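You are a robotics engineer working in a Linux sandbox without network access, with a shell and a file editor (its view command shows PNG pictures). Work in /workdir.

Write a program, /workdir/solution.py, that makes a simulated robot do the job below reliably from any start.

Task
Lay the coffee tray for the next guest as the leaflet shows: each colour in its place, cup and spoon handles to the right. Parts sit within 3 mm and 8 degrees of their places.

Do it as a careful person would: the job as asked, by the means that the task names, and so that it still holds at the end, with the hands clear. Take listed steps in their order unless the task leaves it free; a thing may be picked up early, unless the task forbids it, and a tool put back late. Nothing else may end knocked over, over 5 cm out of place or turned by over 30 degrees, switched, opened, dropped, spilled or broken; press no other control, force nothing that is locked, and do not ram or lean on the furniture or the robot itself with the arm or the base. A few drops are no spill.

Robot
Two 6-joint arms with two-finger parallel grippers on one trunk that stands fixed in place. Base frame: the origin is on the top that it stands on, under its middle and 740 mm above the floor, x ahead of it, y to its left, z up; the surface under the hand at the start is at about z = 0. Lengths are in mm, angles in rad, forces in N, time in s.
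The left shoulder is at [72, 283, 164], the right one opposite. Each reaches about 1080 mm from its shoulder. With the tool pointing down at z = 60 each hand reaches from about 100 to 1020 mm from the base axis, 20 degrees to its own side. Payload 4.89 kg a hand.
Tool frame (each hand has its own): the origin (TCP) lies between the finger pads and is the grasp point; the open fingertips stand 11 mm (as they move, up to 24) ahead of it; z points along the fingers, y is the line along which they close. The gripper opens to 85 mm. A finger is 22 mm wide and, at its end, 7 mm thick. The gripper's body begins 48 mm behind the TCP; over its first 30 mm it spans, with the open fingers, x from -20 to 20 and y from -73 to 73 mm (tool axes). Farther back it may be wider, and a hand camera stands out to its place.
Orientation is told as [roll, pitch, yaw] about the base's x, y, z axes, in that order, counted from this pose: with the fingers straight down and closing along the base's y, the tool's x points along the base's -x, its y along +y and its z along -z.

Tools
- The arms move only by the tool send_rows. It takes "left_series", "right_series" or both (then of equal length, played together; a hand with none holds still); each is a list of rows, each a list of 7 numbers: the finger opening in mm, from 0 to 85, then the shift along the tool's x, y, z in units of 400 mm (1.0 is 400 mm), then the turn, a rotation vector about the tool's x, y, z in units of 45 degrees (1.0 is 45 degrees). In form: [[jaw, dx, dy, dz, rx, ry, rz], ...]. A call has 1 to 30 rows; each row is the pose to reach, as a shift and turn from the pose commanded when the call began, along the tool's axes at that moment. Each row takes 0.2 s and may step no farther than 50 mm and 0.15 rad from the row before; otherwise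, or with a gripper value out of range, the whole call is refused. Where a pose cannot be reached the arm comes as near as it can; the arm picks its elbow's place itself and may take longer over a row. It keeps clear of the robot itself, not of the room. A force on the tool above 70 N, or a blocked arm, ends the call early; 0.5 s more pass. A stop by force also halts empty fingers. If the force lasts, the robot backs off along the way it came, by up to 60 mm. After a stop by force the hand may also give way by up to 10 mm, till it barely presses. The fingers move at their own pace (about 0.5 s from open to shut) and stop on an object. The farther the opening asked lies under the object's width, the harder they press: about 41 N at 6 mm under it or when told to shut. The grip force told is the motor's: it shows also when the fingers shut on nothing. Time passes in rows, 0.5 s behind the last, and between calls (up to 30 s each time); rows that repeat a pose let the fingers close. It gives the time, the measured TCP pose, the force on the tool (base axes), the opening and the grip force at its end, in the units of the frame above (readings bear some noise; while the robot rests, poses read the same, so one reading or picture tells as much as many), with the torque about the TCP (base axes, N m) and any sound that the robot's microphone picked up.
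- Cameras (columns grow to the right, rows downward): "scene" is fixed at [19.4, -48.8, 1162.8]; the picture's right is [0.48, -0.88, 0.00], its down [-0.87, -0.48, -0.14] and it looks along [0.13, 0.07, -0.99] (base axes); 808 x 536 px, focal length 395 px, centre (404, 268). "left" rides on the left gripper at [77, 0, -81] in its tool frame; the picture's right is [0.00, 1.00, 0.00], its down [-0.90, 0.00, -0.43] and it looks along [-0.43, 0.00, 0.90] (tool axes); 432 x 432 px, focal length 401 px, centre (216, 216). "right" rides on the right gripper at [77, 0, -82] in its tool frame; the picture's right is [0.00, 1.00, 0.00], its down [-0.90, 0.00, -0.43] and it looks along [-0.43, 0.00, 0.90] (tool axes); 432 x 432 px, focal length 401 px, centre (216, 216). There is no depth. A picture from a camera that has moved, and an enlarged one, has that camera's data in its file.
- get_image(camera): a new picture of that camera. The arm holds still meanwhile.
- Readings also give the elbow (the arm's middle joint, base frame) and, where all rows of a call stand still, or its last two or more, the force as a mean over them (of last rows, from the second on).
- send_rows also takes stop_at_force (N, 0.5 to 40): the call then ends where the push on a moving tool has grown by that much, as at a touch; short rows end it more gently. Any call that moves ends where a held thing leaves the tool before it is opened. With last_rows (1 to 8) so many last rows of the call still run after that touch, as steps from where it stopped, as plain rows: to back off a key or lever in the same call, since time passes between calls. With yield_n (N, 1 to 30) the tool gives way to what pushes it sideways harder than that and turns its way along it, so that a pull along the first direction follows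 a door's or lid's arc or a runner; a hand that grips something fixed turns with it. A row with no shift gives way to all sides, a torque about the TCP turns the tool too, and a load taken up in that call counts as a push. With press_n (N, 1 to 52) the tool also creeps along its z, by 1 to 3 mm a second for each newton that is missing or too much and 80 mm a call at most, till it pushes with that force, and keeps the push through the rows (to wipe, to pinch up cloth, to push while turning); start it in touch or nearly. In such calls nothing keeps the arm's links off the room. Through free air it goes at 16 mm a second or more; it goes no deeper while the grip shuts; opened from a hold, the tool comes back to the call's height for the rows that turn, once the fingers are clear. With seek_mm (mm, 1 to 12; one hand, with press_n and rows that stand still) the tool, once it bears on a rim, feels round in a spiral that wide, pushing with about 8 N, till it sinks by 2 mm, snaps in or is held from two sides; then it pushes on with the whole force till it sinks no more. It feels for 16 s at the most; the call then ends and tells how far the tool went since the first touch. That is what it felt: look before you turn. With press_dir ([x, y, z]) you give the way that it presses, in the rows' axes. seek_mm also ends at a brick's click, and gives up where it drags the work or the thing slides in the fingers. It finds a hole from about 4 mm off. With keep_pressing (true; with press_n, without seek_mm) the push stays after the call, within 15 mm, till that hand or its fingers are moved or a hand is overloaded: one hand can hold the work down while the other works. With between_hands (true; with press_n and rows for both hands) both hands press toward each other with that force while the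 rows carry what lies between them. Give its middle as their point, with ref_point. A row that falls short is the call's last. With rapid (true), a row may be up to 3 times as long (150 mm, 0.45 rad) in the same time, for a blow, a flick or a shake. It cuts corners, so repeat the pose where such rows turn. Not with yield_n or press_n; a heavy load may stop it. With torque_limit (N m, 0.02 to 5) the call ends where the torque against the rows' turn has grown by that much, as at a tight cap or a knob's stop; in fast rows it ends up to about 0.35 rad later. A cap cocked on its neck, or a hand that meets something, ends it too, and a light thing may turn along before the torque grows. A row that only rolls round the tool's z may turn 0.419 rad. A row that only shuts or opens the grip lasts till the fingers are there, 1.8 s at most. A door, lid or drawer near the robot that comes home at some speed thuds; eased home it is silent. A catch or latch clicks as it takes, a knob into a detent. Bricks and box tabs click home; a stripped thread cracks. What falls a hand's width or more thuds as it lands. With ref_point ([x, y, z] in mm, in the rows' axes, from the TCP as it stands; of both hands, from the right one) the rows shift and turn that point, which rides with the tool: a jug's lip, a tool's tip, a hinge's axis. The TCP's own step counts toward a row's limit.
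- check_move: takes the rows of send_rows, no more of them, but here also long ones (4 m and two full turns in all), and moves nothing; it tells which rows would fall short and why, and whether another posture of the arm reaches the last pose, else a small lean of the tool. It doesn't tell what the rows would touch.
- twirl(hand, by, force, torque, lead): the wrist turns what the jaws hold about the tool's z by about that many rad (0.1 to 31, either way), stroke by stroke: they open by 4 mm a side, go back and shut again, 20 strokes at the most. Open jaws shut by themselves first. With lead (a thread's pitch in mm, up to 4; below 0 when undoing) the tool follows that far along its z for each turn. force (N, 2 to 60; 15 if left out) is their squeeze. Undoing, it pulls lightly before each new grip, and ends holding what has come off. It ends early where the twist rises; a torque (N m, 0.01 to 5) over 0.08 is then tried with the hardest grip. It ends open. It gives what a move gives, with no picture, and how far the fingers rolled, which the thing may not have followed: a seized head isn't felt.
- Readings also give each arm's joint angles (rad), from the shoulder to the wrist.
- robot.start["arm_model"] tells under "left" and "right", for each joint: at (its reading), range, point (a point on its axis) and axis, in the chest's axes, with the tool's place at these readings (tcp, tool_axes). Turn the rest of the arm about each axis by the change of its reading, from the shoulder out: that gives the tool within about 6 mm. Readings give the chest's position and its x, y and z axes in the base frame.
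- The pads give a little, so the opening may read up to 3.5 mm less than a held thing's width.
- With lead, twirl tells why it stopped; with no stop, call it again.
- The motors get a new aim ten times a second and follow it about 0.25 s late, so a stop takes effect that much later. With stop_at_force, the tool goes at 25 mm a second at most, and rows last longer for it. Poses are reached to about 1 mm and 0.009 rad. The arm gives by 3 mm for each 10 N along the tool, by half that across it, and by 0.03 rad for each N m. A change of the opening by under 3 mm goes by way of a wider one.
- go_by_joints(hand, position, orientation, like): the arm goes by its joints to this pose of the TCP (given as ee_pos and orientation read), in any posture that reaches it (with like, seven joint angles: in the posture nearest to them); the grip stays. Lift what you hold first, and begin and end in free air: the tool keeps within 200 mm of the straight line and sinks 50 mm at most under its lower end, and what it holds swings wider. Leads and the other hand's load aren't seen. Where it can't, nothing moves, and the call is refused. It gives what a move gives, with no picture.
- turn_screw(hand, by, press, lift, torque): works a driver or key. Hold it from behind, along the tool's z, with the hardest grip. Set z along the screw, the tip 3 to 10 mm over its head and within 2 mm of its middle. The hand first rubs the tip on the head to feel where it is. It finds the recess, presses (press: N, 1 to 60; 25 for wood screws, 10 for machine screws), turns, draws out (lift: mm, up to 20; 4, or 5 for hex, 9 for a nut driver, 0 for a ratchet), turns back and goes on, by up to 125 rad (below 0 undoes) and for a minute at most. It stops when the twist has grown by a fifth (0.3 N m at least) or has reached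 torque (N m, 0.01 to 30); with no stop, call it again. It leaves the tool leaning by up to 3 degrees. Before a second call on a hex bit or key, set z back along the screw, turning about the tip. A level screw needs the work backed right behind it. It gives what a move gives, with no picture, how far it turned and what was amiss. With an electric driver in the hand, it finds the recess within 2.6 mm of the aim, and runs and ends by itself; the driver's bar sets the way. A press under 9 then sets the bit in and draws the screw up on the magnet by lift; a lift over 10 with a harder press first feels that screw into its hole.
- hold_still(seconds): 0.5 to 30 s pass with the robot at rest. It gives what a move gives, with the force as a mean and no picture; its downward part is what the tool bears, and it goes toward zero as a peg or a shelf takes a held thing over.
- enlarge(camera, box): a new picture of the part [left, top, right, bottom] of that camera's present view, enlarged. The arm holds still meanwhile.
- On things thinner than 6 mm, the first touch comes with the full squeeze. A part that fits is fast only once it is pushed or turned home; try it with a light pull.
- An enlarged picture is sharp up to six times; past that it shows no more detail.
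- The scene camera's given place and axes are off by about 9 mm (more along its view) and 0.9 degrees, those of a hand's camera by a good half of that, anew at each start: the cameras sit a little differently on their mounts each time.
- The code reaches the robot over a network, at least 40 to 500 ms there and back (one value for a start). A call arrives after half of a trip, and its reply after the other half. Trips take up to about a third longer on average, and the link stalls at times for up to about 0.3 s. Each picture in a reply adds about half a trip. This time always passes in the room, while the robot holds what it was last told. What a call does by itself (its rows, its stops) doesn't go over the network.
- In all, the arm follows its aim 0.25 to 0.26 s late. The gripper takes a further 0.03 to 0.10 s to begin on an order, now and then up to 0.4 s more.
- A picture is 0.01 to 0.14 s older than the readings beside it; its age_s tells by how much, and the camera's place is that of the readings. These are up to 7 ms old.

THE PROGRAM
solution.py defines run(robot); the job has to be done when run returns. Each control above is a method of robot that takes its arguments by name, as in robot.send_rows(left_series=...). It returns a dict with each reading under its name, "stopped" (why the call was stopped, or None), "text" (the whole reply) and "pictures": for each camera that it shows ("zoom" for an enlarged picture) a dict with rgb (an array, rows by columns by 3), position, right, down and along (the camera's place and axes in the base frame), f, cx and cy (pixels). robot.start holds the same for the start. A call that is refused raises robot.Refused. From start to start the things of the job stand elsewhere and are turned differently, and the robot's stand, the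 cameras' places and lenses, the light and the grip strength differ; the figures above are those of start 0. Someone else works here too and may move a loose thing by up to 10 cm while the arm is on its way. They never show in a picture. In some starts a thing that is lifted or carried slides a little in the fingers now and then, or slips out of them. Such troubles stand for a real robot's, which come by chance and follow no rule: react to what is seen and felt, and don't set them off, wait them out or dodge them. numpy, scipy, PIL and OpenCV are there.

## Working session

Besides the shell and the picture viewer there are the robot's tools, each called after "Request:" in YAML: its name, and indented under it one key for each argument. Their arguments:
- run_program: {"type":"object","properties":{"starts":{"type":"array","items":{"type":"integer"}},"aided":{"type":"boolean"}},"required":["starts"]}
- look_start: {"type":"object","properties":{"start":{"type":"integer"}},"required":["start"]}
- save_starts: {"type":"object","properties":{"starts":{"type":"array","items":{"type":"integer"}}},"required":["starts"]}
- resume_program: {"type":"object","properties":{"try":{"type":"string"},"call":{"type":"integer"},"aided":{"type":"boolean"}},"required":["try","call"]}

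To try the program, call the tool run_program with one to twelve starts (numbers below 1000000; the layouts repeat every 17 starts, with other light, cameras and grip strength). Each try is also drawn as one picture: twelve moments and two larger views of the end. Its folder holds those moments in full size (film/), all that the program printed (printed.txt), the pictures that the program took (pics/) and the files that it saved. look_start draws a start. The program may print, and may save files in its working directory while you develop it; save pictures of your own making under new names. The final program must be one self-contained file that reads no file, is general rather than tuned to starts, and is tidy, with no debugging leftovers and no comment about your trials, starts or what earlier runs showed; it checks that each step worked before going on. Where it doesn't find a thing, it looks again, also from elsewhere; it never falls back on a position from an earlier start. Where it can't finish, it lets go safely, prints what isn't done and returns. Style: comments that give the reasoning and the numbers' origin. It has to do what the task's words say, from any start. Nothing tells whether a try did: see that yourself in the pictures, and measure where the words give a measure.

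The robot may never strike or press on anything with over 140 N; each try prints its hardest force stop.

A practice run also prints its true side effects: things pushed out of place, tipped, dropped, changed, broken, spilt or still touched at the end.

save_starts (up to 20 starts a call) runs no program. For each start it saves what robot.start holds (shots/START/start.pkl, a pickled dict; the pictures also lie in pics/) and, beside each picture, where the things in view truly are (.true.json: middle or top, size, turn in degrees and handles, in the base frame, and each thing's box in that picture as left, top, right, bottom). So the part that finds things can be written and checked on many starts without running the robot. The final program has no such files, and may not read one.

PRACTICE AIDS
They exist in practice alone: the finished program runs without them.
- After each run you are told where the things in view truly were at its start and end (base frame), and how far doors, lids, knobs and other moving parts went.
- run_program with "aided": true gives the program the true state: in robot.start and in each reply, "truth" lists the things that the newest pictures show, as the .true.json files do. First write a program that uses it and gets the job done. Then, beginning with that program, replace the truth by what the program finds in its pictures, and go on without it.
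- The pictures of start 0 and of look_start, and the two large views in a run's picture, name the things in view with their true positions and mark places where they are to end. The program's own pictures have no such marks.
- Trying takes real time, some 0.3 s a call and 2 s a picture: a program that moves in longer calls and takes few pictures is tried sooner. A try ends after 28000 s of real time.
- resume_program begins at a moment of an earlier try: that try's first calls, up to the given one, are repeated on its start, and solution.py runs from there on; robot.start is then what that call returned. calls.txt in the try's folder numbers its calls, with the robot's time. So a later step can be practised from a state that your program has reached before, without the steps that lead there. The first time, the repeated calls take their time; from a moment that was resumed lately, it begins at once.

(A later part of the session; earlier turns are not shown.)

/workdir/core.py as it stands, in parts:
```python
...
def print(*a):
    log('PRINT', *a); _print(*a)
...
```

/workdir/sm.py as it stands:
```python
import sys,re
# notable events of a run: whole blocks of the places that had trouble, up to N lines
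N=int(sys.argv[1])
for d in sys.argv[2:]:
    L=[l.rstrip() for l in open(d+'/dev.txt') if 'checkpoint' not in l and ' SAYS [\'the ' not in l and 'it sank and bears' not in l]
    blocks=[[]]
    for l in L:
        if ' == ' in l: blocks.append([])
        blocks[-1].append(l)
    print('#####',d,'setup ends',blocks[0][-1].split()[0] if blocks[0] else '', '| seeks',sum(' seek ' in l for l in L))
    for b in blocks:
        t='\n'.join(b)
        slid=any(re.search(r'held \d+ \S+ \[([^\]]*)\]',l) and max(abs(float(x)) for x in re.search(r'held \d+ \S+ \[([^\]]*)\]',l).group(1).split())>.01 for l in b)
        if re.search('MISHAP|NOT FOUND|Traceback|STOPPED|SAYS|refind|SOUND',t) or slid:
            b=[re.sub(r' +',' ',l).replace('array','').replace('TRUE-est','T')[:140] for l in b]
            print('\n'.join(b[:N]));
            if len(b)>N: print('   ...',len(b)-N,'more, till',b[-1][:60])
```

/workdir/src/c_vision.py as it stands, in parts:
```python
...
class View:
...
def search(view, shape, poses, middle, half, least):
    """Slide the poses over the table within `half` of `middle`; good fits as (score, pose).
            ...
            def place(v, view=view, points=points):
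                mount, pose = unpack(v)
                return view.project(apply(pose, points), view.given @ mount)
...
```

Request:
run_program:
  starts: [2,4]
  aided: true

```text
start 2: the program ran to its end; ended at 1648 s after 682 calls; force stops 0; side effects: none; picture: runs/016_start2/film.png
truly, at the start (base frame, mm): tea packet middle [378.0, -290.0, 38.0], turned -90.0 degrees; tea packet middle [423.0, -290.0, 38.0], turned -90.0 degrees; tea packet middle [333.0, -290.0, 38.0], turned -90.0 degrees; coffee capsule middle [419.0, -428.0, 15.0], turned 133.0 degrees; coffee capsule middle [92.0, -209.0, 15.0], turned -143.0 degrees; coffee capsule middle [165.0, 100.0, 15.0], turned -138.0 degrees; coffee capsule middle [573.0, -304.0, 15.0], turned -171.0 degrees; milk pot middle [285.0, -364.0, 14.0], turned 129.0 degrees; sugar pot middle [75.0, 299.0, 22.0], turned 38.0 degrees; sugar pot lid middle [263.0, 449.0, 14.0], turned -103.0 degrees; espresso cup middle [363.0, 282.0, 28.0], turned -86.0 degrees; espresso cup middle [400.0, 417.0, 28.0], turned -123.0 degrees; espresso spoon middle [257.0, 313.0, 15.0], turned -90.0 degrees; espresso spoon middle [293.0, 313.0, 15.0], turned -90.0 degrees; leaflet middle [629.0, -14.0, 133.0], turned -88.0 degrees; coffee tray middle [356.0, 40.0, 19.0], turned -90.0 degrees
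truly, at the end (base frame, mm): tea packet middle [438.0, 168.0, 52.0], turned -90.0 degrees; tea packet middle [439.0, 96.0, 52.0], turned -90.0 degrees; tea packet middle [439.0, 25.0, 52.0], turned -90.0 degrees; coffee capsule middle [369.0, 180.0, 24.0], turned 149.0 degrees; coffee capsule middle [368.0, 128.0, 24.0], turned -131.0 degrees; coffee capsule middle [368.0, 76.0, 24.0], turned -107.0 degrees; coffee capsule middle [369.0, 24.0, 24.0], turned -126.0 degrees; milk pot middle [354.0, -45.0, 23.0], turned 159.0 degrees; milk pot middle [355.0, -100.0, 23.0], turned 19.0 degrees; sugar pot middle [423.0, -85.0, 31.0], turned 42.0 degrees; sugar pot lid middle [422.0, -85.0, 60.0], turned -178.0 degrees; espresso cup middle [294.0, 158.0, 37.0], turned -90.0 degrees; espresso cup middle [295.0, 63.0, 37.0], turned -89.0 degrees; espresso spoon middle [304.0, -66.0, 28.0], turned -90.0 degrees; espresso spoon middle [273.0, -66.0, 28.0], turned -90.0 degrees
not done: []
real 1806 cpu 603 views 168

start 4: the program ran to its end; ended at 781 s after 426 calls; force stops 0; side effects: none; picture: runs/016_start4/film.png
truly, at the start (base frame, mm): tea packet middle [378.0, -340.0, 38.0], turned -90.0 degrees; tea packet middle [423.0, -340.0, 38.0], turned -90.0 degrees; tea packet middle [333.0, -340.0, 38.0], turned -90.0 degrees; coffee capsule middle [79.0, -23.0, 15.0], turned 87.0 degrees; coffee capsule middle [342.0, -488.0, 15.0], turned -27.0 degrees; coffee capsule middle [196.0, -312.0, 15.0], turned 18.0 degrees; coffee capsule middle [518.0, -348.0, 15.0], turned 32.0 degrees; milk pot middle [134.0, -226.0, 14.0], turned 133.0 degrees; milk pot middle [286.0, -259.0, 14.0], turned -98.0 degrees; sugar pot middle [552.0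, 282.0, 22.0], turned -5.0 degrees; sugar pot lid middle [394.0, 343.0, 14.0], turned -11.0 degrees; espresso cup middle [441.0, 250.0, 28.0], turned -82.0 degrees; espresso cup middle [280.0, 395.0, 28.0], turned -45.0 degrees; espresso spoon middle [257.0, 263.0, 15.0], turned -90.0 degrees; espresso spoon middle [293.0, 263.0, 15.0], turned -90.0 degrees; leaflet middle [604.0, 9.0, 133.0], turned -86.0 degrees
truly, at the end (base frame, mm): tea packet middle [439.0, 117.0, 52.0], turned -90.0 degrees; tea packet middle [439.0, 45.0, 52.0], turned -90.0 degrees; tea packet middle [439.0, -26.0, 52.0], turned -90.0 degrees; coffee capsule middle [368.0, 129.0, 24.0], turned -3.0 degrees; coffee capsule middle [368.0, 77.0, 24.0], turned 48.0 degrees; coffee capsule middle [368.0, 26.0, 24.0], turned 49.0 degrees; coffee capsule middle [368.0, -25.0, 24.0], turned 62.0 degrees; milk pot middle [353.0, -94.0, 23.0], turned 102.0 degrees; milk pot middle [354.0, -150.0, 23.0], turned -82.0 degrees; sugar pot middle [422.0, -135.0, 31.0], turned -20.0 degrees; sugar pot lid middle [421.0, -135.0, 60.0], turned -56.0 degrees; espresso cup middle [294.0, 109.0, 37.0], turned -91.0 degrees; espresso cup middle [293.0, 14.0, 37.0], turned -90.0 degrees; espresso spoon middle [304.0, -118.0, 28.0], turned -90.0 degrees; espresso spoon middle [270.0, -115.0, 28.0], turned -90.0 degrees
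not done: []
real 795 cpu 93 views 91
```

```bash
cd /workdir && python3 sm.py 60 runs/016_start2 runs/016_start4
```

```text
##### runs/016_start2 setup ends 203.3 | seeks 1
 203.3 == tea packet 1
 223.5 plan right True 1.2 [90. -0. 0.]
 224.9 close 49 0.92 0.73 [ 377.19 -289.84 5. ] [ 0.29 -0.52] -90.1 T [ 0.8 -0.2 0.1] yaw 0.1 tilt 0
 230.2 grip 8.9 [ 0.26 -0.91 0.6 ]
 237.7 in hand 0.90 [-0.8 -0.1 -0.2] 0.0 | 0.89 [-0.8 -0.4 -0.1] 0.6 |
 237.7 held 50 0.9 [0.07 0.76 0.2 ] [-0. 0. 0.] 8.6 T [1.3 0.1 0.6] yaw -0.3 tilt 0
 237.7 tray 0.97 [-0.2 -0.22] 0.03
 241.3 over [ 0.31 -0.55 20.7 ] [ 0.12 -0.22 20.58]
 245.2 down True [ 0.11 -0.45 -0.5 ]
 250.7 tray 0.99 [-0.31 -0.07] -0.04
 250.7 laid tea packet 1 51 0.87 0.74 [-0.19 -0.66] -0.3 T [0.9 0.1 0.1] yaw 0.3 tilt 0
 250.7 == tea packet 2
 255.4 plan right True 1.3 [90. -0. 0.]
 256.8 close 52 0.93 0.75 [ 422.15 -289.84 5. ] [ 0.24 -0.03] -90.1 T [ 0.8 -0.2 0.1] yaw 0.1 tilt 0
 262.0 grip 9.2 [-0.14 -0.45 -1.2 ]
 268.6 in hand 0.84 [-0.8 0. -0.2] -0.0 | 0.89 [-0.8 -0.1 -0.2] 0.4 |
 268.6 held 53 0.84 [-0. 0.8 0.2] [-0. -0. 0.] 8.7 T [ 1.3 -0. 0.5] yaw 0.2 tilt 0
 268.6 tray 0.93 [-0.34 -0.15] -0.02
 272.1 over [ 1.67 -0.17 20.5 ] [ 0.66 -0.07 20.5 ]
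 276.1 down True [-0.33 0.13 -0.3 ]
 281.0 tray 0.99 [-0.1 0.19] -0.04
 281.0 laid tea packet 2 54 0.84 0.72 [-0.16 0.5 ] -0.1 T [ 0.8 -1. 0.1] yaw 0.1 tilt 0
 281.0 == tea packet 3
 285.3 plan right True 1.3 [90. -0. 0.]
 286.7 close 55 0.93 0.58 [ 332.1 -290.26 5. ] [-0.01 -1. ] -90.2 T [0.9 0.3 0.1] yaw 0.2 tilt 0
 292.0 grip 9.3 [-0.17 -0.8 -0.6 ]
 298.1 in hand 0.75 [-1.3 -0.1 -0.4] -0.0 | 0.76 [-1.3 -0.2 -0.4] 0.2 |
 298.1 held 56 0.75 [0.09 1.32 0.38] [-0. -0. 0.] 9.0 T [1.1 0.3 0.9] yaw -0.2 tilt 0
 298.1 tray 0.93 [-0.29 -0.36] -0.02
 301.7 over [ 0.17 -0.19 20.62] [ 0.07 -0.08 20.55]
 305.8 down True [-0.73 -0.19 -0.28]
 310.9 tray 0.95 [-0.21 -0.17] -0.02
 310.9 laid tea packet 3 57 0.9 0.89 [-0.45 0.54] -0.1 T [ 1.1 -0.1 0.1] yaw 0.1 tilt 0
 310.9 == capsule 1
 316.3 plan right True 0.1 [ 0. -0. 0.]
 319.1 close 58 0.83 0.4 [ 417.18 -427.63 0. ] [ 0.07 -0.37] -89.9 T [ 1.8 -0.4 0.7] yaw tilt 0
 324.7 grip 27.9 [ 0.08 0.53 -0.02]
 329.6 call 186 send_rows STOPPED stopped in row 10 (right hand): the held thing left the tool; the commanded pose is now the measured one
 329.6 MISHAP! stopped in row 10 (right hand): the held thing left the tool; the commanded pose is now the measured one
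 335.5 seen 59 capsule 0.9 [ 416.45 -397.99]
 335.5 lead 59 0.9 [ 416.45 -397.99 14.3 ] 0
 354.1 stray ['0.91 t0 z0', '0.85 t1 z-1', '0.85 t1 z-1', '0.84 t1 z-1']
 354.1 examined 60 61 0.88 [ 416.57 -398.52 0. ] [-0. -0. 0.] T [ 0.4 -0.5 0.7] yaw tilt 0
 354.1 MISHAP stopped in row 10 (right hand): the held thing left the tool; the commanded pose is now the measured one
 360.5 plan right True 0.5 [45. -0. 0.]
 363.3 close 62 0.84 0.76 [ 416.09 -398.59 0. ] [-0.48 -0.07] -0.2 T [ 0.9 -0.4 0.7] yaw tilt 0
 368.8 grip 27.7 [ 0.64 0.2 -0.22]
 377.9 in hand 0.69 [-0.8 0.7 -0.1] 0.0 | 0.77 [-0.3 1.5 -0.4] -2.0 |
 377.9 held 63 0.69 [-0.23 1.07 0.06] [ 0. 0. -0.] 27.7 T [ 0.5 -0.1 0.4] yaw tilt 1
 377.9 tray 0.81 [-0.22 -0.16] -0.0
 381.6 over [-0.82 -0.46 11.74] [-0.32 -0.18 11.59]
 384.4 down True [ 0.78 -0.46 -0.56]
 389.7 tray 1.0 [-0.26 -0.29] -0.02
 389.7 laid capsule 1 64 0.95 0.89 [ 1.1 -0.48] -0.0 T [ 0.6 -0.1 0.2] yaw tilt 0
 389.7 == capsule 2
 394.8 plan right True 3.6 [75. 15. 0.]
 397.4 close 65 0.84 0.68 [ 90.92 -208.24 0. ] [ 0.36 -0.75] -89.9 T [ 1.1 -0.8 0.7] yaw tilt 0
 403.2 grip 26.9 [ 0.41 -0.04 0.12]
 410.1 call 226 send_rows STOPPED stopped in row 20 (right hand): the held thing left the tool; the commanded pose is now the measured one
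 410.1 MISHAP! stopped in row 20 (right hand): the held thing left the tool; the commanded pose is now the measured one
 416.1 lead 66 0.77 [277.67 21.31 23.3 ] 0
 435.9 stray ['0.88 t0 z18', '0.81 t1 z18', '0.81 t1 z18', '0.81 t1 z18']
 435.9 examined 67 68 0.67 [279.31 22.83 18. ] [ 0. -0. 0.] T [ 0.7 -0.8 1.7] yaw tilt 0
 435.9 MISHAP stopped in row 20 (right hand): the held thing left the tool; the commanded pose is now the measured one
 445.1 plan right True 0.1 [60. -0. 0.]
 447.3 close 69 0.71 0.43 [279.54 23.17 18. ] [0.22 0.34] 0.2 T [ 0.5 -1.2 1.7] yaw tilt 0
 452.9 grip 27.8 [0.77 0.41 0.18]
 457.4 in hand 0.69 [-0.8 0.4 -0. ] 0.0 | 0.82 [-0.7 0.4 0.7] -2.3 |
 457.4 held 70 0.69 [0.08 0.86 0.03] [0. 0. 0.] 27.8 T [ 1. -1.3 1.4] yaw tilt 0
 457.4 tray 0.74 [-0.14 -0.08] 0.02
 461.2 over [-0.63 0.68 12.27] [-0.25 0.27 11.8 ]
 462.9 down True [0.27 1.38 8.37]
 472.3 tray 0.99 [-0.24 -0.29] 0.0
 472.3 laid capsule 2 71 0.95 0.38 [-0.34 0.56] -0.0 T [ 1. -0.1 0.2] yaw tilt 0
 472.3 == capsule 3
 488.6 plan left True 0.1 [-75. -0. 0.]
 491.4 close 72 0.86 0.58 [164.87 101.02 0. ] [0.41 0.38] -89.9 T [ 0.1 -1. 0.7] yaw tilt 0
 497.1 grip 28.1 [0.32 1.04 0.88]
 503.1 in hand 0.74 [ 0.1 -0.2 -0.4] 0.0 | 0.77 [ 0.2 -0.3 0.1] -1.9 |
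 503.1 held 73 0.74 [-0.2 -0.05 0.39] [-0. 0. 0.] 28.1 T [ 0.4 -0.6 0.5] yaw tilt 0
 503.1 tray 0.81 [-0.02 0.19] 0.05
 506.8 over [-0.82 0.15 11.21] [-0.32 0.06 11.38]
 509.4 down True [-1.22 0.35 1.41]
 514.9 tray 0.96 [ 0.13 -0.1 ] 0.05
 514.9 laid capsule 3 74 0.97 0.88 [-0.57 0.56] -0.0 T [ 0. -0.9 0.2] yaw tilt 0
 514.9 == capsule 4
 527.4 plan right True 0.1 [15. -0. 0.]
 530.2 close 75 0.87 0.58 [ 571.89 -303.33 0. ] [ 1.08 -0.29] -89.9 T [ 1.1 -0.7 0.7] yaw tilt 0
 535.3 grip 27.8 [ 0.53 -0.86 0.58]
 542.9 in hand 0.49 [-0.9 0.4 -0.2] 0.0 | 0.80 [ 0.2 2.1 -2.2] -0.3 |
 542.9 held 76 0.8 [-1.89 0.92 2.17] [-0. -0.3 0. ] 27.8 T [ 0.5 -1.6 2.5] yaw tilt 0
 542.9 tray 0.85 [-0.08 -0.14] -0.03
 546.8 over [ 0.12 -0.63 10.92] [ 0.05 -0.24 11.28]
 548.7 down True [ 0.52 -0.93 7.32]
 558.4 tray 0.98 [-0.29 -0.31] 0.04
 558.4 laid capsule 4 77 0.91 0.9 [ 0.36 -0.84] -0.0 T [1.3 0.3 0.2] yaw tilt 0
 558.4 == milk pot 1
 563.3 plan right True 3.2 [15. 15. 0.]
 566.0 close 78 0.86 0.64 [ 283.9 -363.54 0. ] [-0.1 -0.34] -89.9 T [ 1.1 -0.5 -0.3] yaw tilt 0
 571.4 grip 37.3 [0.53 1.15 0.53]
 578.1 in hand 0.93 [-0.5 0.4 -0.1] -0.0 | 0.94 [-0.5 0.4 -0.1] 0.2 |
 578.1 held 79 0.93 [-0. 0.64 0.09] [-0. -0. 0.] 37.3 T [ 0.8 -0.6 0.4] yaw tilt 0
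 578.1 tray 0.81 [-0.12 -0.13] 0.04
 582.0 over [ 0.16 -1.08 11.61] [ 0.06 -0.43 11.54]
 584.8 down True [-0.44 -1.28 -0.39]
 590.0 tray 0.92 [-0.47 0.07] 0.07
 590.0 laid milk pot 1 80 0.99 0.98 [-0.7 -0.56] -0.0 T [ 1.4 0. -0.8] yaw tilt 0
 590.0 == milk pot 2
 593.9 plan right True 1.5 [45. -0. 0.]
 596.7 close 81 0.73 0.51 [ 255.11 -230.18 0. ] [-0.67 -0.57] -89.9 T [ 1.9 0.2 -0.3] yaw tilt 0
 602.2 grip 37.0 [-0.76 -0.36 -0.29]
 607.5 in hand 0.84 [-0.3 0.8 0.2] 0.0 | 0.84 [-0.2 1. -0.2] 0.2 |
 607.5 held 82 0.84 [-0.54 0.65 -0.16] [0. 0. 0.] 37.0 T [1. 0.2 0.1] yaw tilt 0
 607.5 tray 0.71 [-0.19 -0.16] 0.04
 611.4 over [ 0.03 -0.11 11.56] [ 0.01 -0.04 11.52]
 614.3 down True [ 0.63 -0.71 -0.44]
 619.7 tray 0.93 [-0.36 -0.18] 0.05
 619.7 laid milk pot 2 83 0.99 0.85 [ 0.56 -0.28] -0.0 T [ 1.1 -0.3 -0.8] yaw tilt 0
 619.7 == sugar pot
 660.5 zoom 90 sugar pot 0.06 [ 74.43 299.88]
 898.9 lead 105 0.48 [ 74.71 294.65 30.8 ] 0
 898.9 check 7 left hand would fall short: row 6, 7 (row 6: the arm would meet the robot's body; short by 25.0 mm and 0.087 rad; no cle
 898.9 check 9 left hand would fall short: row 8, 9 (row 8: the arm would meet the robot's body; short by 17.0 mm and 0.0 rad; no clear
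 898.9 check 10 left hand would fall short: row 9, 10 (row 9: the arm would meet the robot's body; short by 18.0 mm and 0.0 rad; no clea
1177.3 zoom 118 sugar pot 0.54 [ 74.58 298.81]
1177.3 seen 117 sugar pot 0.54 [ 74.58 298.81]
1177.3 lead 117 0.54 [ 74.58 298.81 21.8 ] 0
1215.8 MISHAP it was not found
1215.8 == cup 1
1249.1 plan left True 1.3 [-87. -0. 0.]
1250.9 close 120 0.73 0.72 [362.44 293.76 0. ] [ 0.32 -0.53] -86.7 T [-1.1 -0.8 0.1] yaw 0.7 tilt 0
1257.0 grip 53.0 [-0.66 0.02 0.15]
1261.9 in hand 0.60 [0. 0.1 0.7] -0.0 | 0.68 [ 0. -3.2 -0.7] -1.9 |
1261.9 held 121 0.6 [ 0.15 0.01 -0.71] [ 0. -0. -0.] 53.0 T [-0.8 -0.4 -0.4] yaw 0.7 tilt 0
1261.9 tray 0.91 [ 0.34 -0.47] 0.0
1267.3 over [-0.26 0.12 12.31] [-0.1 0.05 11.82]
1270.1 down True [0.04 0.22 0.31]
1275.7 tray 1.0 [0.5 0.01] 0.05
1275.7 laid cup 1 122 0.65 0.52 [0.12 0. ] 0.1 T [-0.7 -0.3 -0.4] yaw -0.2 tilt 0
1275.7 == cup 2
1279.9 plan left True 1.9 [-124. -0. 0.]
1281.7 close 123 0.7 0.63 [406.59 426.24 0. ] [ 0.75 -0.5 ] -123.5 T [-1.4 0.5 0.1] yaw 0.5 tilt 0
1287.7 grip 53.1 [-0.69 0.47 0.55]
1295.4 in hand 0.65 [ 0.2 -0.2 -0.2] 0.0 | 0.67 [ 0.2 -0.6 -0.3] -0.2 |
1295.4 held 124 0.65 [-0.21 0.23 0.17] [0. 0. 0.] 53.1 T [-0.7 -0.3 0.2] yaw 0.0 tilt 0
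1295.4 tray 0.8 [0.53 0.12] 0.04
1300.5 over [ 0.58 0.2 12.23] [ 0.23 0.08 11.79]
1303.2 down True [ 0.48 -0.4 -0.37]
1308.8 tray 0.96 [ 0.2 -0.04] 0.06
1308.8 laid cup 2 125 0.67 0.47 [ 0.15 -0.07] 0.2 T [-0.8 -0.2 -0.4] yaw -0.2 tilt 0
1308.8 == spoon 1
1312.5 plan left True 4.2 [-89. 15. 0.]
1315.9 close 126 0.75 0.55 [257.12 311.83 13. ] [ 0.74 -0.7 ] -89.2 T [-0.1 1. -0.5] yaw -0.8 tilt 0
1320.5 grip 8.1 [0.55 0.2 0.03]
1328.0 in hand 0.89 [0.2 0.3 0.2] 0.0 | 0.90 [0.2 0.3 0.1] -0.2 |
1328.0 held 127 0.89 [ 0.33 0.21 -0.07] [-0. 0. -0.] 8.1 T [-0.5 0.6 -0.4] yaw -0.1 tilt 0
1328.0 tray 0.91 [ 0.3 -0.08] 0.07
1331.9 over [-0.09 0.84 7.06] [-0.04 0.33 8. ]
1334.3 down True [-0.19 0.24 -0.04]
1339.4 tray 0.97 [0.3 0.06] 0.06
1339.4 laid spoon 1 128 0.94 0.63 [-0.68 0.62] -0.3 T [ 0.2 0.3 -1. ] yaw 0.3 tilt 0
1339.4 == spoon 2
1343.7 plan left True 3.6 [-90. -0. 0.]
1346.9 close 129 0.79 0.69 [293.39 312.19 13. ] [ 1.2 -1.04] -89.9 T [-0.4 0.7 -0.5] yaw -0.1 tilt 0
1352.0 grip 8.0 [-0.59 -0.11 -0.22]
1359.6 in hand 0.82 [-0.2 0. -0.2] 0.0 | 0.90 [-0.3 0.8 1. ] 0.5 |
1359.6 held 130 0.82 [ 0.01 -0.16 0.2 ] [-0. 0. -0.] 8.0 T [ 0.6 0.6 -0.2] yaw -0.1 tilt 0
1359.6 tray 0.95 [0.27 0.18] 0.06
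1363.3 over [ 0.04 -0.37 8.9 ] [ 0.01 -0.14 8.72]
1365.1 down True [-1.16 -0.47 4.1 ]
1376.7 tray 0.95 [-0.57 0.1 ] -0.18
1376.7 laid spoon 2 131 0.87 0.59 [0.37 1.63] -0.4 T [ 0.1 0.4 -1. ] yaw 0.3 tilt 0
1397.8 == sugar pot
1404.6 zoom 140 sugar pot 0.01 [ 74.08 299.61]
1430.5 zoom 145 sugar pot 0.02 [ 73.77 301.01]
1492.3 seen 153 sugar pot 0.68 [ 74.55 299.51]
1492.3 check 30 left hand would fall short: row 18, 19, 20, 21, 22, 23, 24, 25, 26, 27, 28, 29, 30 (row 18: the arm would meet the robot
1492.3 check 30 left hand would fall short: row 28, 29, 30 (row 28: the arm would meet the robot's body; short by 30.0 mm and 0.0 rad; n
1492.3 check 30 left hand would fall short: row 28, 29, 30 (row 28: the arm would meet the robot's body; short by 30.0 mm and 0.0 rad; n
1492.3 check 30 left hand would fall short: row 27, 28, 29, 30 (row 27: the arm would meet the robot's body; short by 17.0 mm and 0.035
1492.3 check 30 left hand would fall short: row 25, 26, 27, 28, 29, 30 (row 25: the arm would meet the robot's body; short by 6.0 mm and
1492.3 check 30 left hand would fall short: row 27, 28, 29, 30 (row 27: the arm would meet the robot's body; short by 18.0 mm and 0.035
1492.3 check 15 left hand would fall short: row 10, 11, 12, 13, 14, 15 (row 10: the arm would meet the robot's body; short by 22.0 mm an
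1492.3 check 30 left hand would fall short: row 30 (row 30: the arm would meet the robot's body; short by 58.0 mm and 0.0 rad; no clear
1492.3 check 30 left hand would fall short: row 30 (row 30: the arm would meet the robot's body; short by 60.0 mm and 0.0 rad; no clear
1492.3 check 30 left hand would fall short: row 30 (row 30: the arm would meet the robot's body; short by 58.0 mm and 0.0 rad; no clear
1492.3 check 10 left hand would fall short: row 10 (row 10: the arm would meet the robot's body; short by 53.0 mm and 0.0 rad; no clear
1492.3 check 13 left hand would fall short: row 9, 10, 13 (row 9: the arm would meet the robot's body; short by 19.0 mm and 0.035 rad; n
1492.3 check 15 left hand would fall short: row 11, 15 (row 11: the arm would meet the robot's body; short by 10.0 mm and 0.0 rad; no cl
1531.0 plan left True 15.0 [-75. 70. 0.]
1533.2 close 154 0.86 0.1 [ 75.06 299.11 0. ] [ 0.5 -0.4] -90.1 T [-0.1 -0.1 0.2] yaw tilt 0
1539.4 grip 49.2 [ 0.81 -0.84 1.1 ]
1548.4 in hand 0.81 [0.2 0.1 0.4] 0.0 | 0.81 [ 0.2 -0.1 0.5] -0.2 |
1548.4 held 155 0.81 [ 0.38 0.2 -0.1 ] [ 0. 0. -0.] 49.2 T [ 0.2 -0.1 -0.3] yaw tilt 0
1548.4 tray 0.87 [0.06 0.07] -0.16
1553.5 over [ 0.95 -0.42 11.09] [ 0.37 -0.16 11.34]
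1555.2 down True [ 0.75 -0.12 8.09]
1573.8 seek [ 2.35 -0.32 -0.01] None
1580.3 tray 0.98 [1.51 0.08] 0.37
1580.3 TRAY MOVED [1.51 0.08] 0.45
1580.3 laid sugar pot 156 0.89 0.51 [-0.74 -0.6 ] 0.0 T [ 0.3 -0.2 -0.3] yaw tilt 0
1580.3 == lid
1585.9 plan left True 3.3 [15. 15. 0.]
1589.1 close 157 0.77 0.49 [262.99 449.3 0. ] [ 0.37 -0.16] -89.9 T [ 0. -0.3 0.7] yaw tilt 0
1594.0 grip 16.6 [ 0.23 -0.04 -1.39]
1604.0 in hand 0.75 [0.2 0.3 1.1] 0.0 | 0.72 [ 0.6 -0.4 -0.9] -6.3 |
1604.0 held 158 0.75 [ 0.38 0.33 -0.99] [-0. 0. 0.] 16.6 T [ 0.6 -0.5 -0.1] yaw tilt 1
1604.0 tray 0.97 [0.08 0.18] 0.37
1607.6 over [-1.32 0.19 9.25] [-0.48 0.07 9.09]
1610.2 down True [-0.12 0.79 -0.25]
1615.1 tray 0.99 [ 0.1 -0.24] 0.35
1615.1 laid lid 159 0.93 0.79 [-0.86 0.49] 0.0 T [ 0.1 -0.7 -0.4] yaw tilt 0
##### runs/016_start4 setup ends 127.9 | seeks 0
 207.0 == tea packet 1
 223.6 plan right True 1.4 [92. -0. 0.]
 225.1 close 36 0.95 0.69 [ 377.3 -340.77 5. ] [5.49 1. ] -90.1 T [0.7 0.8 0.1] yaw 0.1 tilt 0
 230.7 grip 9.4 [-0.07 0.4 -0.6 ]
 238.3 in hand 0.91 [-0.5 -0.1 0.2] -0.0 | 0.90 [-0.5 -0.1 0.3] -0.3 |
 238.3 held 37 0.91 [ 0.07 0.52 -0.21] [-0. -0. -0.] 8.7 T [ 0.3 0.1 -0.1] yaw -0.0 tilt 0
 238.3 tray 0.99 [-0.04 0.01] 0.03
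 242.1 over [ 0.86 -0.77 20.81] [ 0.34 -0.3 20.62]
 243.8 down True [ 1.26 -1.07 16.81]
 253.4 tray 1.0 [-0.1 -0.22] -0.05
 253.4 laid tea packet 1 38 0.88 0.86 [ 0.61 -1.4 ] 0.1 T [1. 0.7 0.1] yaw -0.1 tilt 0
 253.4 == tea packet 2
 258.3 plan right True 1.4 [90. -0. 0.]
 259.9 close 39 0.95 0.78 [ 422.12 -340.54 5. ] [0.25 0.18] -90.0 T [0.9 0.5 0.1] yaw -0.0 tilt 0
 265.5 grip 8.7 [0.36 0.22 0.1 ]
 272.2 in hand 0.90 [-0.4 -0.1 0.1] 0.0 | 0.91 [-0.3 -0.4 0.1] 0.5 |
 272.2 held 40 0.9 [ 0.09 0.36 -0.09] [0. 0. 0.] 8.7 T [1. 0.4 0.7] yaw -0.0 tilt 0
 272.2 tray 0.97 [-0.21 -0.07] -0.03
 276.2 over [ 0.53 -0.76 20.19] [ 0.21 -0.3 20.38]
 280.2 down True [ 0.93 -0.96 0.29]
 285.3 tray 1.0 [-0.08 0.07] -0.06
 285.3 laid tea packet 2 41 0.86 0.8 [ 0.58 -1.02] 0.1 T [1. 0.3 0.1] yaw -0.1 tilt 0
 285.3 == tea packet 3
 289.9 plan right True 1.4 [90. -0. 0.]
 291.4 close 42 0.93 0.61 [ 332.4 -341.17 5. ] [ 0.47 -0.62] -90.0 T [0.6 1.2 0.1] yaw -0.0 tilt 0
 296.9 grip 9.0 [-0.57 -0.3 -1. ]
 303.1 in hand 0.83 [-0.2 0.2 0.5] -0.0 | 0.87 [-0.4 0.2 -0.7] 2.9 |
 303.1 held 43 0.83 [-0.21 0.16 -0.47] [-0. -0. 0.] 9.0 T [ 0.6 0.3 -0.1] yaw 0.5 tilt 0
 303.1 tray 0.96 [-0.07 -0.09] -0.04
 306.8 over [ 0.93 -0.19 21.07] [ 0.37 -0.07 20.72]
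 310.9 down True [ 1.23 -0.59 0.17]
 316.4 tray 0.95 [-0.33 0.05] -0.04
 316.4 laid tea packet 3 44 0.88 0.6 [0.3 0. ] 0.0 T [1.3 0.3 0.1] yaw -0.0 tilt 0
 316.4 == capsule 1
 321.3 plan right True 7.6 [150. -15. 0.]
 324.1 close 45 0.75 0.62 [ 78.76 -23.01 0. ] [0.65 0.29] -90.0 T [0.2 0. 0.7] yaw tilt 0
 329.6 grip 27.2 [-0.64 0.12 -0.33]
 338.7 in hand 0.77 [-0.1 0.1 -1. ] -0.0 | 0.80 [ 0.4 0.9 -1.5] -1.0 |
 338.7 held 46 0.77 [0.23 0.14 1.01] [ 0. -0. 0.] 27.2 T [ 0.5 -0.1 1.9] yaw tilt 0
 338.7 tray 0.9 [ 0.17 -0.16] -0.03
 342.6 over [ 0.87 0.06 11.46] [ 0.33 0.02 11.49]
 345.4 down False [ 0.07 -0.74 -1.34]
 352.0 tray 0.99 [-0.26 -0.21] -0.03
 352.0 laid capsule 1 47 0.93 0.92 [-0.39 -0.88] 0.0 T [1. 0.1 0.2] yaw tilt 0
 352.0 == capsule 2
 358.1 plan right True 0.0 [-15. -0. 0.]
 361.0 close 48 0.85 0.74 [ 340.47 -488.29 0. ] [-0.49 0.52] -90.0 T [1.5 0.3 0.7] yaw tilt 0
 366.5 grip 27.3 [-0.77 -0.84 -0.22]
 375.4 in hand 0.76 [-0.2 0.5 -0.2] 0.0 | 0.84 [-0. 0.8 0.1] -1.9 |
 375.4 held 49 0.76 [-0.35 0.45 0.24] [ 0. 0. -0.] 27.3 T [0.4 0.6 0.6] yaw tilt 0
 375.4 tray 0.78 [0.06 0.09] -0.02
 379.3 over [-0.32 -0.88 10.86] [-0.13 -0.35 11.25]
 381.9 down True [-0.62 -1.28 2.86]
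 387.7 tray 0.99 [-0.31 -0.23] -0.02
 387.7 laid capsule 2 50 0.94 0.9 [-0.5 -1.09] 0.0 T [1.1 0.3 0.2] yaw tilt 0
 387.7 == capsule 3
 392.8 plan right True 3.8 [60. 15. 0.]
 395.6 close 51 0.88 0.71 [ 195.78 -312.66 0. ] [0.11 0.18] -90.0 T [0.2 0.7 0.7] yaw tilt 0
 400.9 grip 27.7 [ 0.05 -0.31 1.37]
 408.2 in hand 0.74 [-0.6 0.1 -0.2] 0.0 | 0.77 [-0.7 0.2 0.1] -0.7 |
 408.2 held 52 0.74 [-0.13 0.6 0.18] [-0. 0. 0.] 27.7 T [0.2 1. 0. ] yaw tilt 0
 408.2 tray 0.89 [-0.15 -0.22] -0.08
 412.1 over [-0.21 0.73 11.19] [-0.08 0.28 11.38]
 413.6 down True [1.09 1.33 9.19]
 424.1 tray 0.94 [-0.08 -0.06] 0.01
 424.1 laid capsule 3 53 0.94 0.81 [ 0.07 -0.47] 0.0 T [0.5 0.7 0.2] yaw tilt 0
 424.1 == capsule 4
 429.7 plan right True 0.2 [15. -0. 0.]
 432.6 close 54 0.87 0.4 [ 516.63 -348.42 0. ] [-0.17 0.14] -90.0 T [1.4 0.4 0.7] yaw tilt 0
 437.9 grip 27.7 [ 0.42 0.86 -0.12]
 444.8 in hand 0.59 [-0.4 0.3 -0.7] 0.0 | 0.77 [ 0.7 1.5 -1.7] -2.1 |
 444.8 held 55 0.77 [-1.6 0.57 1.67] [-0. -2.1 -0. ] 27.7 T [ 0.9 -0.3 2. ] yaw tilt 1
 444.8 tray 0.82 [-0.19 0.04] 0.01
 448.8 over [-0.62 0.75 12.58] [-0.25 0.3 11.93]
 450.7 down True [-0.12 2.05 8.28]
 460.7 tray 0.98 [-0.24 -0.12] 0.04
 460.7 laid capsule 4 56 0.93 0.8 [-0.47 0.79] 0.0 T [1.1 0.5 0.2] yaw tilt 0
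 460.7 == milk pot 1
 465.5 plan right True 3.2 [75. 15. 0.]
 468.4 close 57 0.89 0.59 [ 133.18 -226.66 0. ] [ 0.05 -0.07] -90.0 T [ 0.8 0.7 -0.3] yaw tilt 0
 473.6 grip 36.7 [0.43 0.24 0.5 ]
 480.0 in hand 0.96 [-0.7 0. 0. ] -0.0 | 0.95 [-0.8 -0. 0.1] 0.2 |
 480.0 held 58 0.96 [0.48 0.54 0.13] [ 0. -0. -0.] 36.7 T [1.1 0.5 0.4] yaw tilt 0
 480.0 tray 0.78 [-0.22 -0.02] 0.0
 484.3 over [ 0.33 0.44 11.3 ] [ 0.13 0.18 11.42]
 487.3 down True [-0.17 0.94 -0.3 ]
 492.6 tray 0.89 [-0.21 -0.15] 0.05
 492.6 laid milk pot 1 59 0.99 0.98 [0.24 0.89] 0.0 T [ 0.4 0.4 -0.8] yaw tilt 0
 492.6 == milk pot 2
 496.6 plan right True 0.1 [30. -0. 0.]
 499.6 close 60 0.73 0.53 [ 284.89 -259.07 0. ] [-0.26 0.15] -90.0 T [ 1.1 0.1 -0.3] yaw tilt 0
 504.7 grip 36.8 [ 0.35 0.17 -0.19]
 510.0 in hand 0.79 [-0.6 0.5 0. ] -0.0 | 0.83 [-0.8 0.3 0.4] -0.4 |
 510.0 held 61 0.79 [ 0.05 0.74 -0.03] [-0. -0. 0.] 36.8 T [0.6 0.4 0.5] yaw tilt 1
 510.0 tray 0.61 [-0.12 1.68] 0.0
 514.3 over [ 0.4 0.49 11.63] [ 0.15 0.19 11.55]
 517.2 down True [ 0.6 0.69 -0.27]
 522.9 tray 0.94 [-0.31 -0.04] 0.02
 522.9 laid milk pot 2 62 0.99 0.92 [0.67 0.17] 0.0 T [ 0.9 0.1 -0.8] yaw tilt 0
 522.9 == sugar pot
 535.9 plan left True 0.4 [-45. -0. 0.]
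 538.0 close 63 0.72 0.6 [551.82 282.2 0. ] [ 0.72 -0.36] -90.0 T [ 0.2 -0.2 0.2] yaw tilt 0
 544.3 grip 49.9 [-1.11 -0.01 -0.6 ]
 555.8 in hand 0.81 [ 0.1 -0.4 -0.1] -0.0 | 0.82 [ 0.4 -0.9 -0.4] -0.4 |
 555.8 held 64 0.81 [-0.44 -0.12 0.07] [ 0. -0. -0.] 49.9 T [ 0.3 0.4 -0. ] yaw tilt 0
 555.8 tray 0.75 [-0.06 -0.22] 0.05
 561.2 over [ 0.43 -0.68 10.33] [ 0.16 -0.25 11.07]
 564.2 down True [ 0.53 0.42 -0.47]
 569.9 tray 0.99 [-0.12 0.11] 0.07
 569.9 laid sugar pot 65 0.9 0.68 [0.12 0.59] 0.0 T [ 0.1 0.8 -0.3] yaw tilt 0
 569.9 == lid
 575.7 plan left True 0.1 [-15. -0. 0.]
 578.8 close 66 0.8 0.7 [393.44 342.76 0. ] [-0.28 0.07] -90.0 T [0.6 0.2 0.7] yaw tilt 0
 584.2 grip 16.9 [ 1.55 -0.58 -1.31]
 592.5 in hand 0.66 [-0.1 -0.2 0.3] -0.0 | 0.70 [-0.3 0.2 1. ] 1.3 |
 592.5 held 67 0.66 [-0.15 -0.16 -0.26] [-0. -0. -0.] 16.9 T [-0.3 -0.1 -0.1] yaw tilt 0
 592.5 tray 0.99 [-0.33 0.22] 0.02
 596.6 over [-0.33 -0.04 8.36] [-0.13 -0.02 8.75]
 599.3 down True [-1.13 -0.54 -1.04]
 604.9 tray 0.97 [0.07 0.13] 0.08
 604.9 laid lid 68 0.92 0.74 [-0.99 -0.56] 0.0 T [ 0. 0.4 -0.5] yaw tilt 0
 604.9 == cup 1
 610.3 plan left True 1.2 [-82. -0. 0.]
 611.9 close 69 0.65 0.6 [439. 260.83 0. ] [-0.24 0.09] -81.7 T [-0.6 -0.1 0.1] yaw -0.3 tilt 0
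 617.9 grip 53.2 [ 0.93 0.34 -1.95]
 624.3 in hand 0.68 [-0. 0.3 0.5] -0.0 | 0.72 [-0.1 -0.3 0.3] -0.4 |
 624.3 held 70 0.68 [ 0.29 -0.04 -0.48] [ 0. -0. -0.] 53.2 T [-1. -0. -0.1] yaw -1.0 tilt 0
 624.3 tray 0.88 [0.41 0.01] 0.02
 629.6 over [-0.67 -0.44 11.88] [-0.27 -0.18 11.65]
 632.5 down True [ 0.73 0.66 -0.22]
 638.5 tray 0.94 [0.65 0.04] 0.08
 638.5 laid cup 1 71 0.65 0.56 [0.81 0.04] -1.1 T [-1.3 0.5 -0.4] yaw 0.0 tilt 0
 638.5 == cup 2
 643.0 zoom 73 cup 0.46 [271.72 402.89]
 643.0 seen 72 cup 0.46 [271.72 402.89]
 650.8 plan left True 4.0 [-46. 15. 0.]
 652.5 close 74 0.73 0.68 [272.64 402.93 0. ] [0.92 0.05] -45.6 T [-1.1 -0.8 0.1] yaw 0.6 tilt 0
 658.2 grip 53.1 [-0.69 -0.37 -0.48]
 666.1 in hand 0.68 [-0.1 0.2 0.7] 0.0 | 0.78 [-0.1 -1.5 0.1] -1.6 |
 666.1 held 75 0.68 [ 0.36 -0.07 -0.67] [ 0. 0. -0.] 53.1 T [-1.3 -0.5 -0.1] yaw 0.1 tilt 0
 666.1 tray 1.0 [0.39 0.1 ] 0.05
 671.9 over [-1.68 -0.21 11.34] [-0.67 -0.08 11.44]
 674.1 down True [-1.28 -0.21 4.94]
 679.5 tray 0.95 [0.42 0.18] 0.07
 679.5 laid cup 2 76 0.66 0.59 [-0.19 0.29] -0.2 T [-1.5 0.2 -0.4] yaw 0.2 tilt 0
 679.5 == spoon 1
 683.4 plan left True 0.9 [-90. -0. 0.]
 686.6 close 77 0.81 0.79 [257.65 261.78 13. ] [ 1.16 -0.76] -89.8 T [-0.6 1.1 -0.5] yaw -0.2 tilt 0
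 691.6 grip 7.9 [-0.18 -1.07 -0.22]
 699.4 in hand 0.81 [ 0. -0.1 0.2] -0.0 | 0.79 [ 0. -0. 0.4] 0.1 |
 699.4 held 78 0.81 [-0.08 0.01 -0.23] [ 0. -0. -0.] 7.9 T [ 0.1 0.7 -0.3] yaw 0.2 tilt 1
 699.4 tray 0.98 [-0.04 0.23] 0.07
 703.2 over [-1.1 0.99 8.13] [-0.43 0.39 8.42]
 705.9 down True [ 0.1 -0.81 -0.37]
 711.7 tray 0.98 [0.2 0.19] 0.05
 711.7 laid spoon 1 79 0.86 0.48 [-0.11 -0.19] 0.5 T [ 0.5 -0.1 -1. ] yaw -0.5 tilt 0
 711.7 == spoon 2
 716.2 plan left True 3.5 [-89. -0. 0.]
 719.5 close 80 0.83 0.82 [293.02 261.72 13. ] [ 0.08 -0.18] -90.9 T [-0. 1.1 -0.5] yaw 0.9 tilt 0
 724.5 grip 8.0 [0.59 0.6 0.08]
 732.3 in hand 0.79 [-0. -0.1 0.8] 0.0 | 0.77 [-0.1 -0.2 0.8] 0.0 |
 732.3 held 81 0.79 [-0.14 -0.05 -0.77] [ 0. 0. -0.] 8.0 T [-0.4 0.6 -0.5] yaw 0.3 tilt 1
 732.3 tray 0.96 [0.12 0.21] 0.07
 736.5 over [-0.06 -0.21 8.17] [-0.03 -0.09 8.43]
 738.7 down True [-0.46 1.39 0.07]
 744.6 tray 0.99 [0.11 0.09] 0.08
 744.6 laid spoon 2 82 0.92 0.53 [-0.89 1.91] 0.4 T [ 0.3 0.9 -1. ] yaw -0.5 tilt 0
```

```bash
cd /workdir && cat > sm.py <<'EOF'
import sys,re
# notable lines of a run, at most N
N=int(sys.argv[1])
num=lambda s:[float(x) for x in s.split()]
for d in sys.argv[2:]:
    L=[re.sub(r' +',' ',l.rstrip()).replace('array','').replace('TRUE-est','T') for l in open(d+'/dev.txt')]
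    out=[];place='';chk=0
    first=next((l.split()[0] for l in L if ' == ' in l),'')
    for i,l in enumerate(L):
        if ' == ' in l: place=l.split('== ')[1];continue
        keep=bool(re.search(r'MISHAP!|Traceback|Error|STOPPED|refind|SOUND| lead | examined |set down| gone |plan \w+ False|PRINT not done: \[\(',l)) and 'left the tool' not in l or 'MISHAP! stopped' in l
        if 'MISHAP ' in l and not any('MISHAP! '+l.split('MISHAP ')[1] in x for x in L[:i]): keep=True
        if 'SAYS' in l and not re.search("SAYS \['the |it sank and bears",l): keep=True
        if place and re.search(' seen | zoom ',l): keep=True
        if ' check ' in l: chk+=1
        m=re.search(r'held \d+ (\S+) \[([^\]]*)\] \[([^\]]*)\]',l)
        if m and (float(m[1])<.5 or max(map(abs,num(m[2])))>2.6 or max(map(abs,num(m[3])))>3): keep=True
        m=re.search(r'close \d+ (\S+) (\S+) \[[^\]]*\] \[([^\]]*)\]',l)
        if m and (float(m[1])<.55 or float(m[2])<.3 or max(map(abs,num(m[3])))>4): keep=True
        m=re.search(r'laid \D+\d? \d+ (\S+) (\S+) \[([^\]]*)\] (\S+)',l)
        if m and place!='review' and (float(m[1])<.55 or float(m[2])<.33 or sum(x*x for x in num(m[3]))>1.8**2 or abs(float(m[4]))>3): keep=True
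        m=re.search(r' tray (\S+) \[([^\]]*)\]',l)
        if m and place and float(m[1])<.55: keep=True
        m=re.search(r' seek \[([^\]]*)\]',l)
        if m and num(m[1])[2]>3: keep=True
        m=re.search(r'TRAY MOVED \[([^\]]*)\]',l)
        if m and max(map(abs,num(m[1])))>1: keep=True
        if keep: out.append(('%s|'%(place[:3]+place[-1:])+l)[:135].replace('; the commanded pose is now the measured one',''))
    print('#####',d,'setup',first,'end',L[-1].split()[0],'seeks',sum(' seek ' in l for l in L),'refused',chk)
    print('\n'.join(out[:N]))
    if len(out)>N: print('...',len(out)-N,'more')
EOF
cat t12.py; python3 t12.py 016_start2 90 140 154 145 105 118; grep -n "seen\|zoom" runs/016_start4/dev.txt | grep -i cup
```

```text
from t5 import *
r=Run(sys.argv[1]);idx=list(map(int,sys.argv[2:]))
ims=[]
for i in idx:
    V=r.V(i);T=truths(r.views[i]['truth'] or [])
    ims.append(draw(V,[(k.shape,p,'%s %.2f'%(k.name[:4],score_of(V,k.shape,p))) for k,p in T if V.shows(p[:3,3])]))
mont(ims,'v/m.png',4,labels=idx)
16:  89.6    zoom 17 cup 0.62 [439.24 260.74]
17:  89.6    seen 15 cup 0.62 [439.24 260.74]
189: 643.0    zoom 73 cup 0.46 [271.72 402.89]
190: 643.0    seen 72 cup 0.46 [271.72 402.89]Traceback (most recent call last):
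  File "/workdir/t12.py", line 2, in <module>
    r=Run(sys.argv[1]);idx=list(map(int,sys.argv[2:]))
  File "/workdir/dv.py", line 10, in __init__
    s.d=d;s.L=pickle.load(open(d+'/log.pkl','rb'));r=R();r.start=s.L['start'] if 'left' in s.L['start'].get('pictures',{}) and 'arm_model' in s.L['start'] else pickle.load(open('shots/%d/start.pkl'%(int(d.split('start')[-1])%17),'rb'));s.robot=r
                          ~~~~^^^^^^^^^^^^^^^^^^^
FileNotFoundError: [Errno 2] No such file or directory: '016_start2/log.pkl'
```

View /workdir/v/m.png

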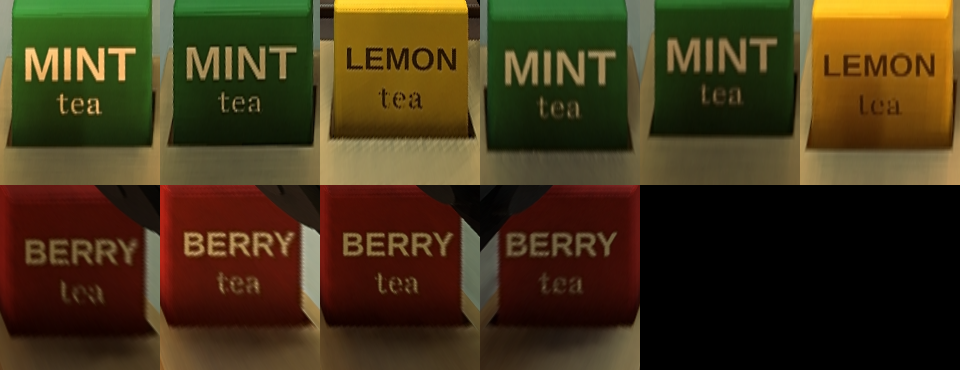

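```bash
cd /workdir && python3 t12.py runs/016_start2 89 90 140 154 145 105 118 153
```

```text
(no output)
```

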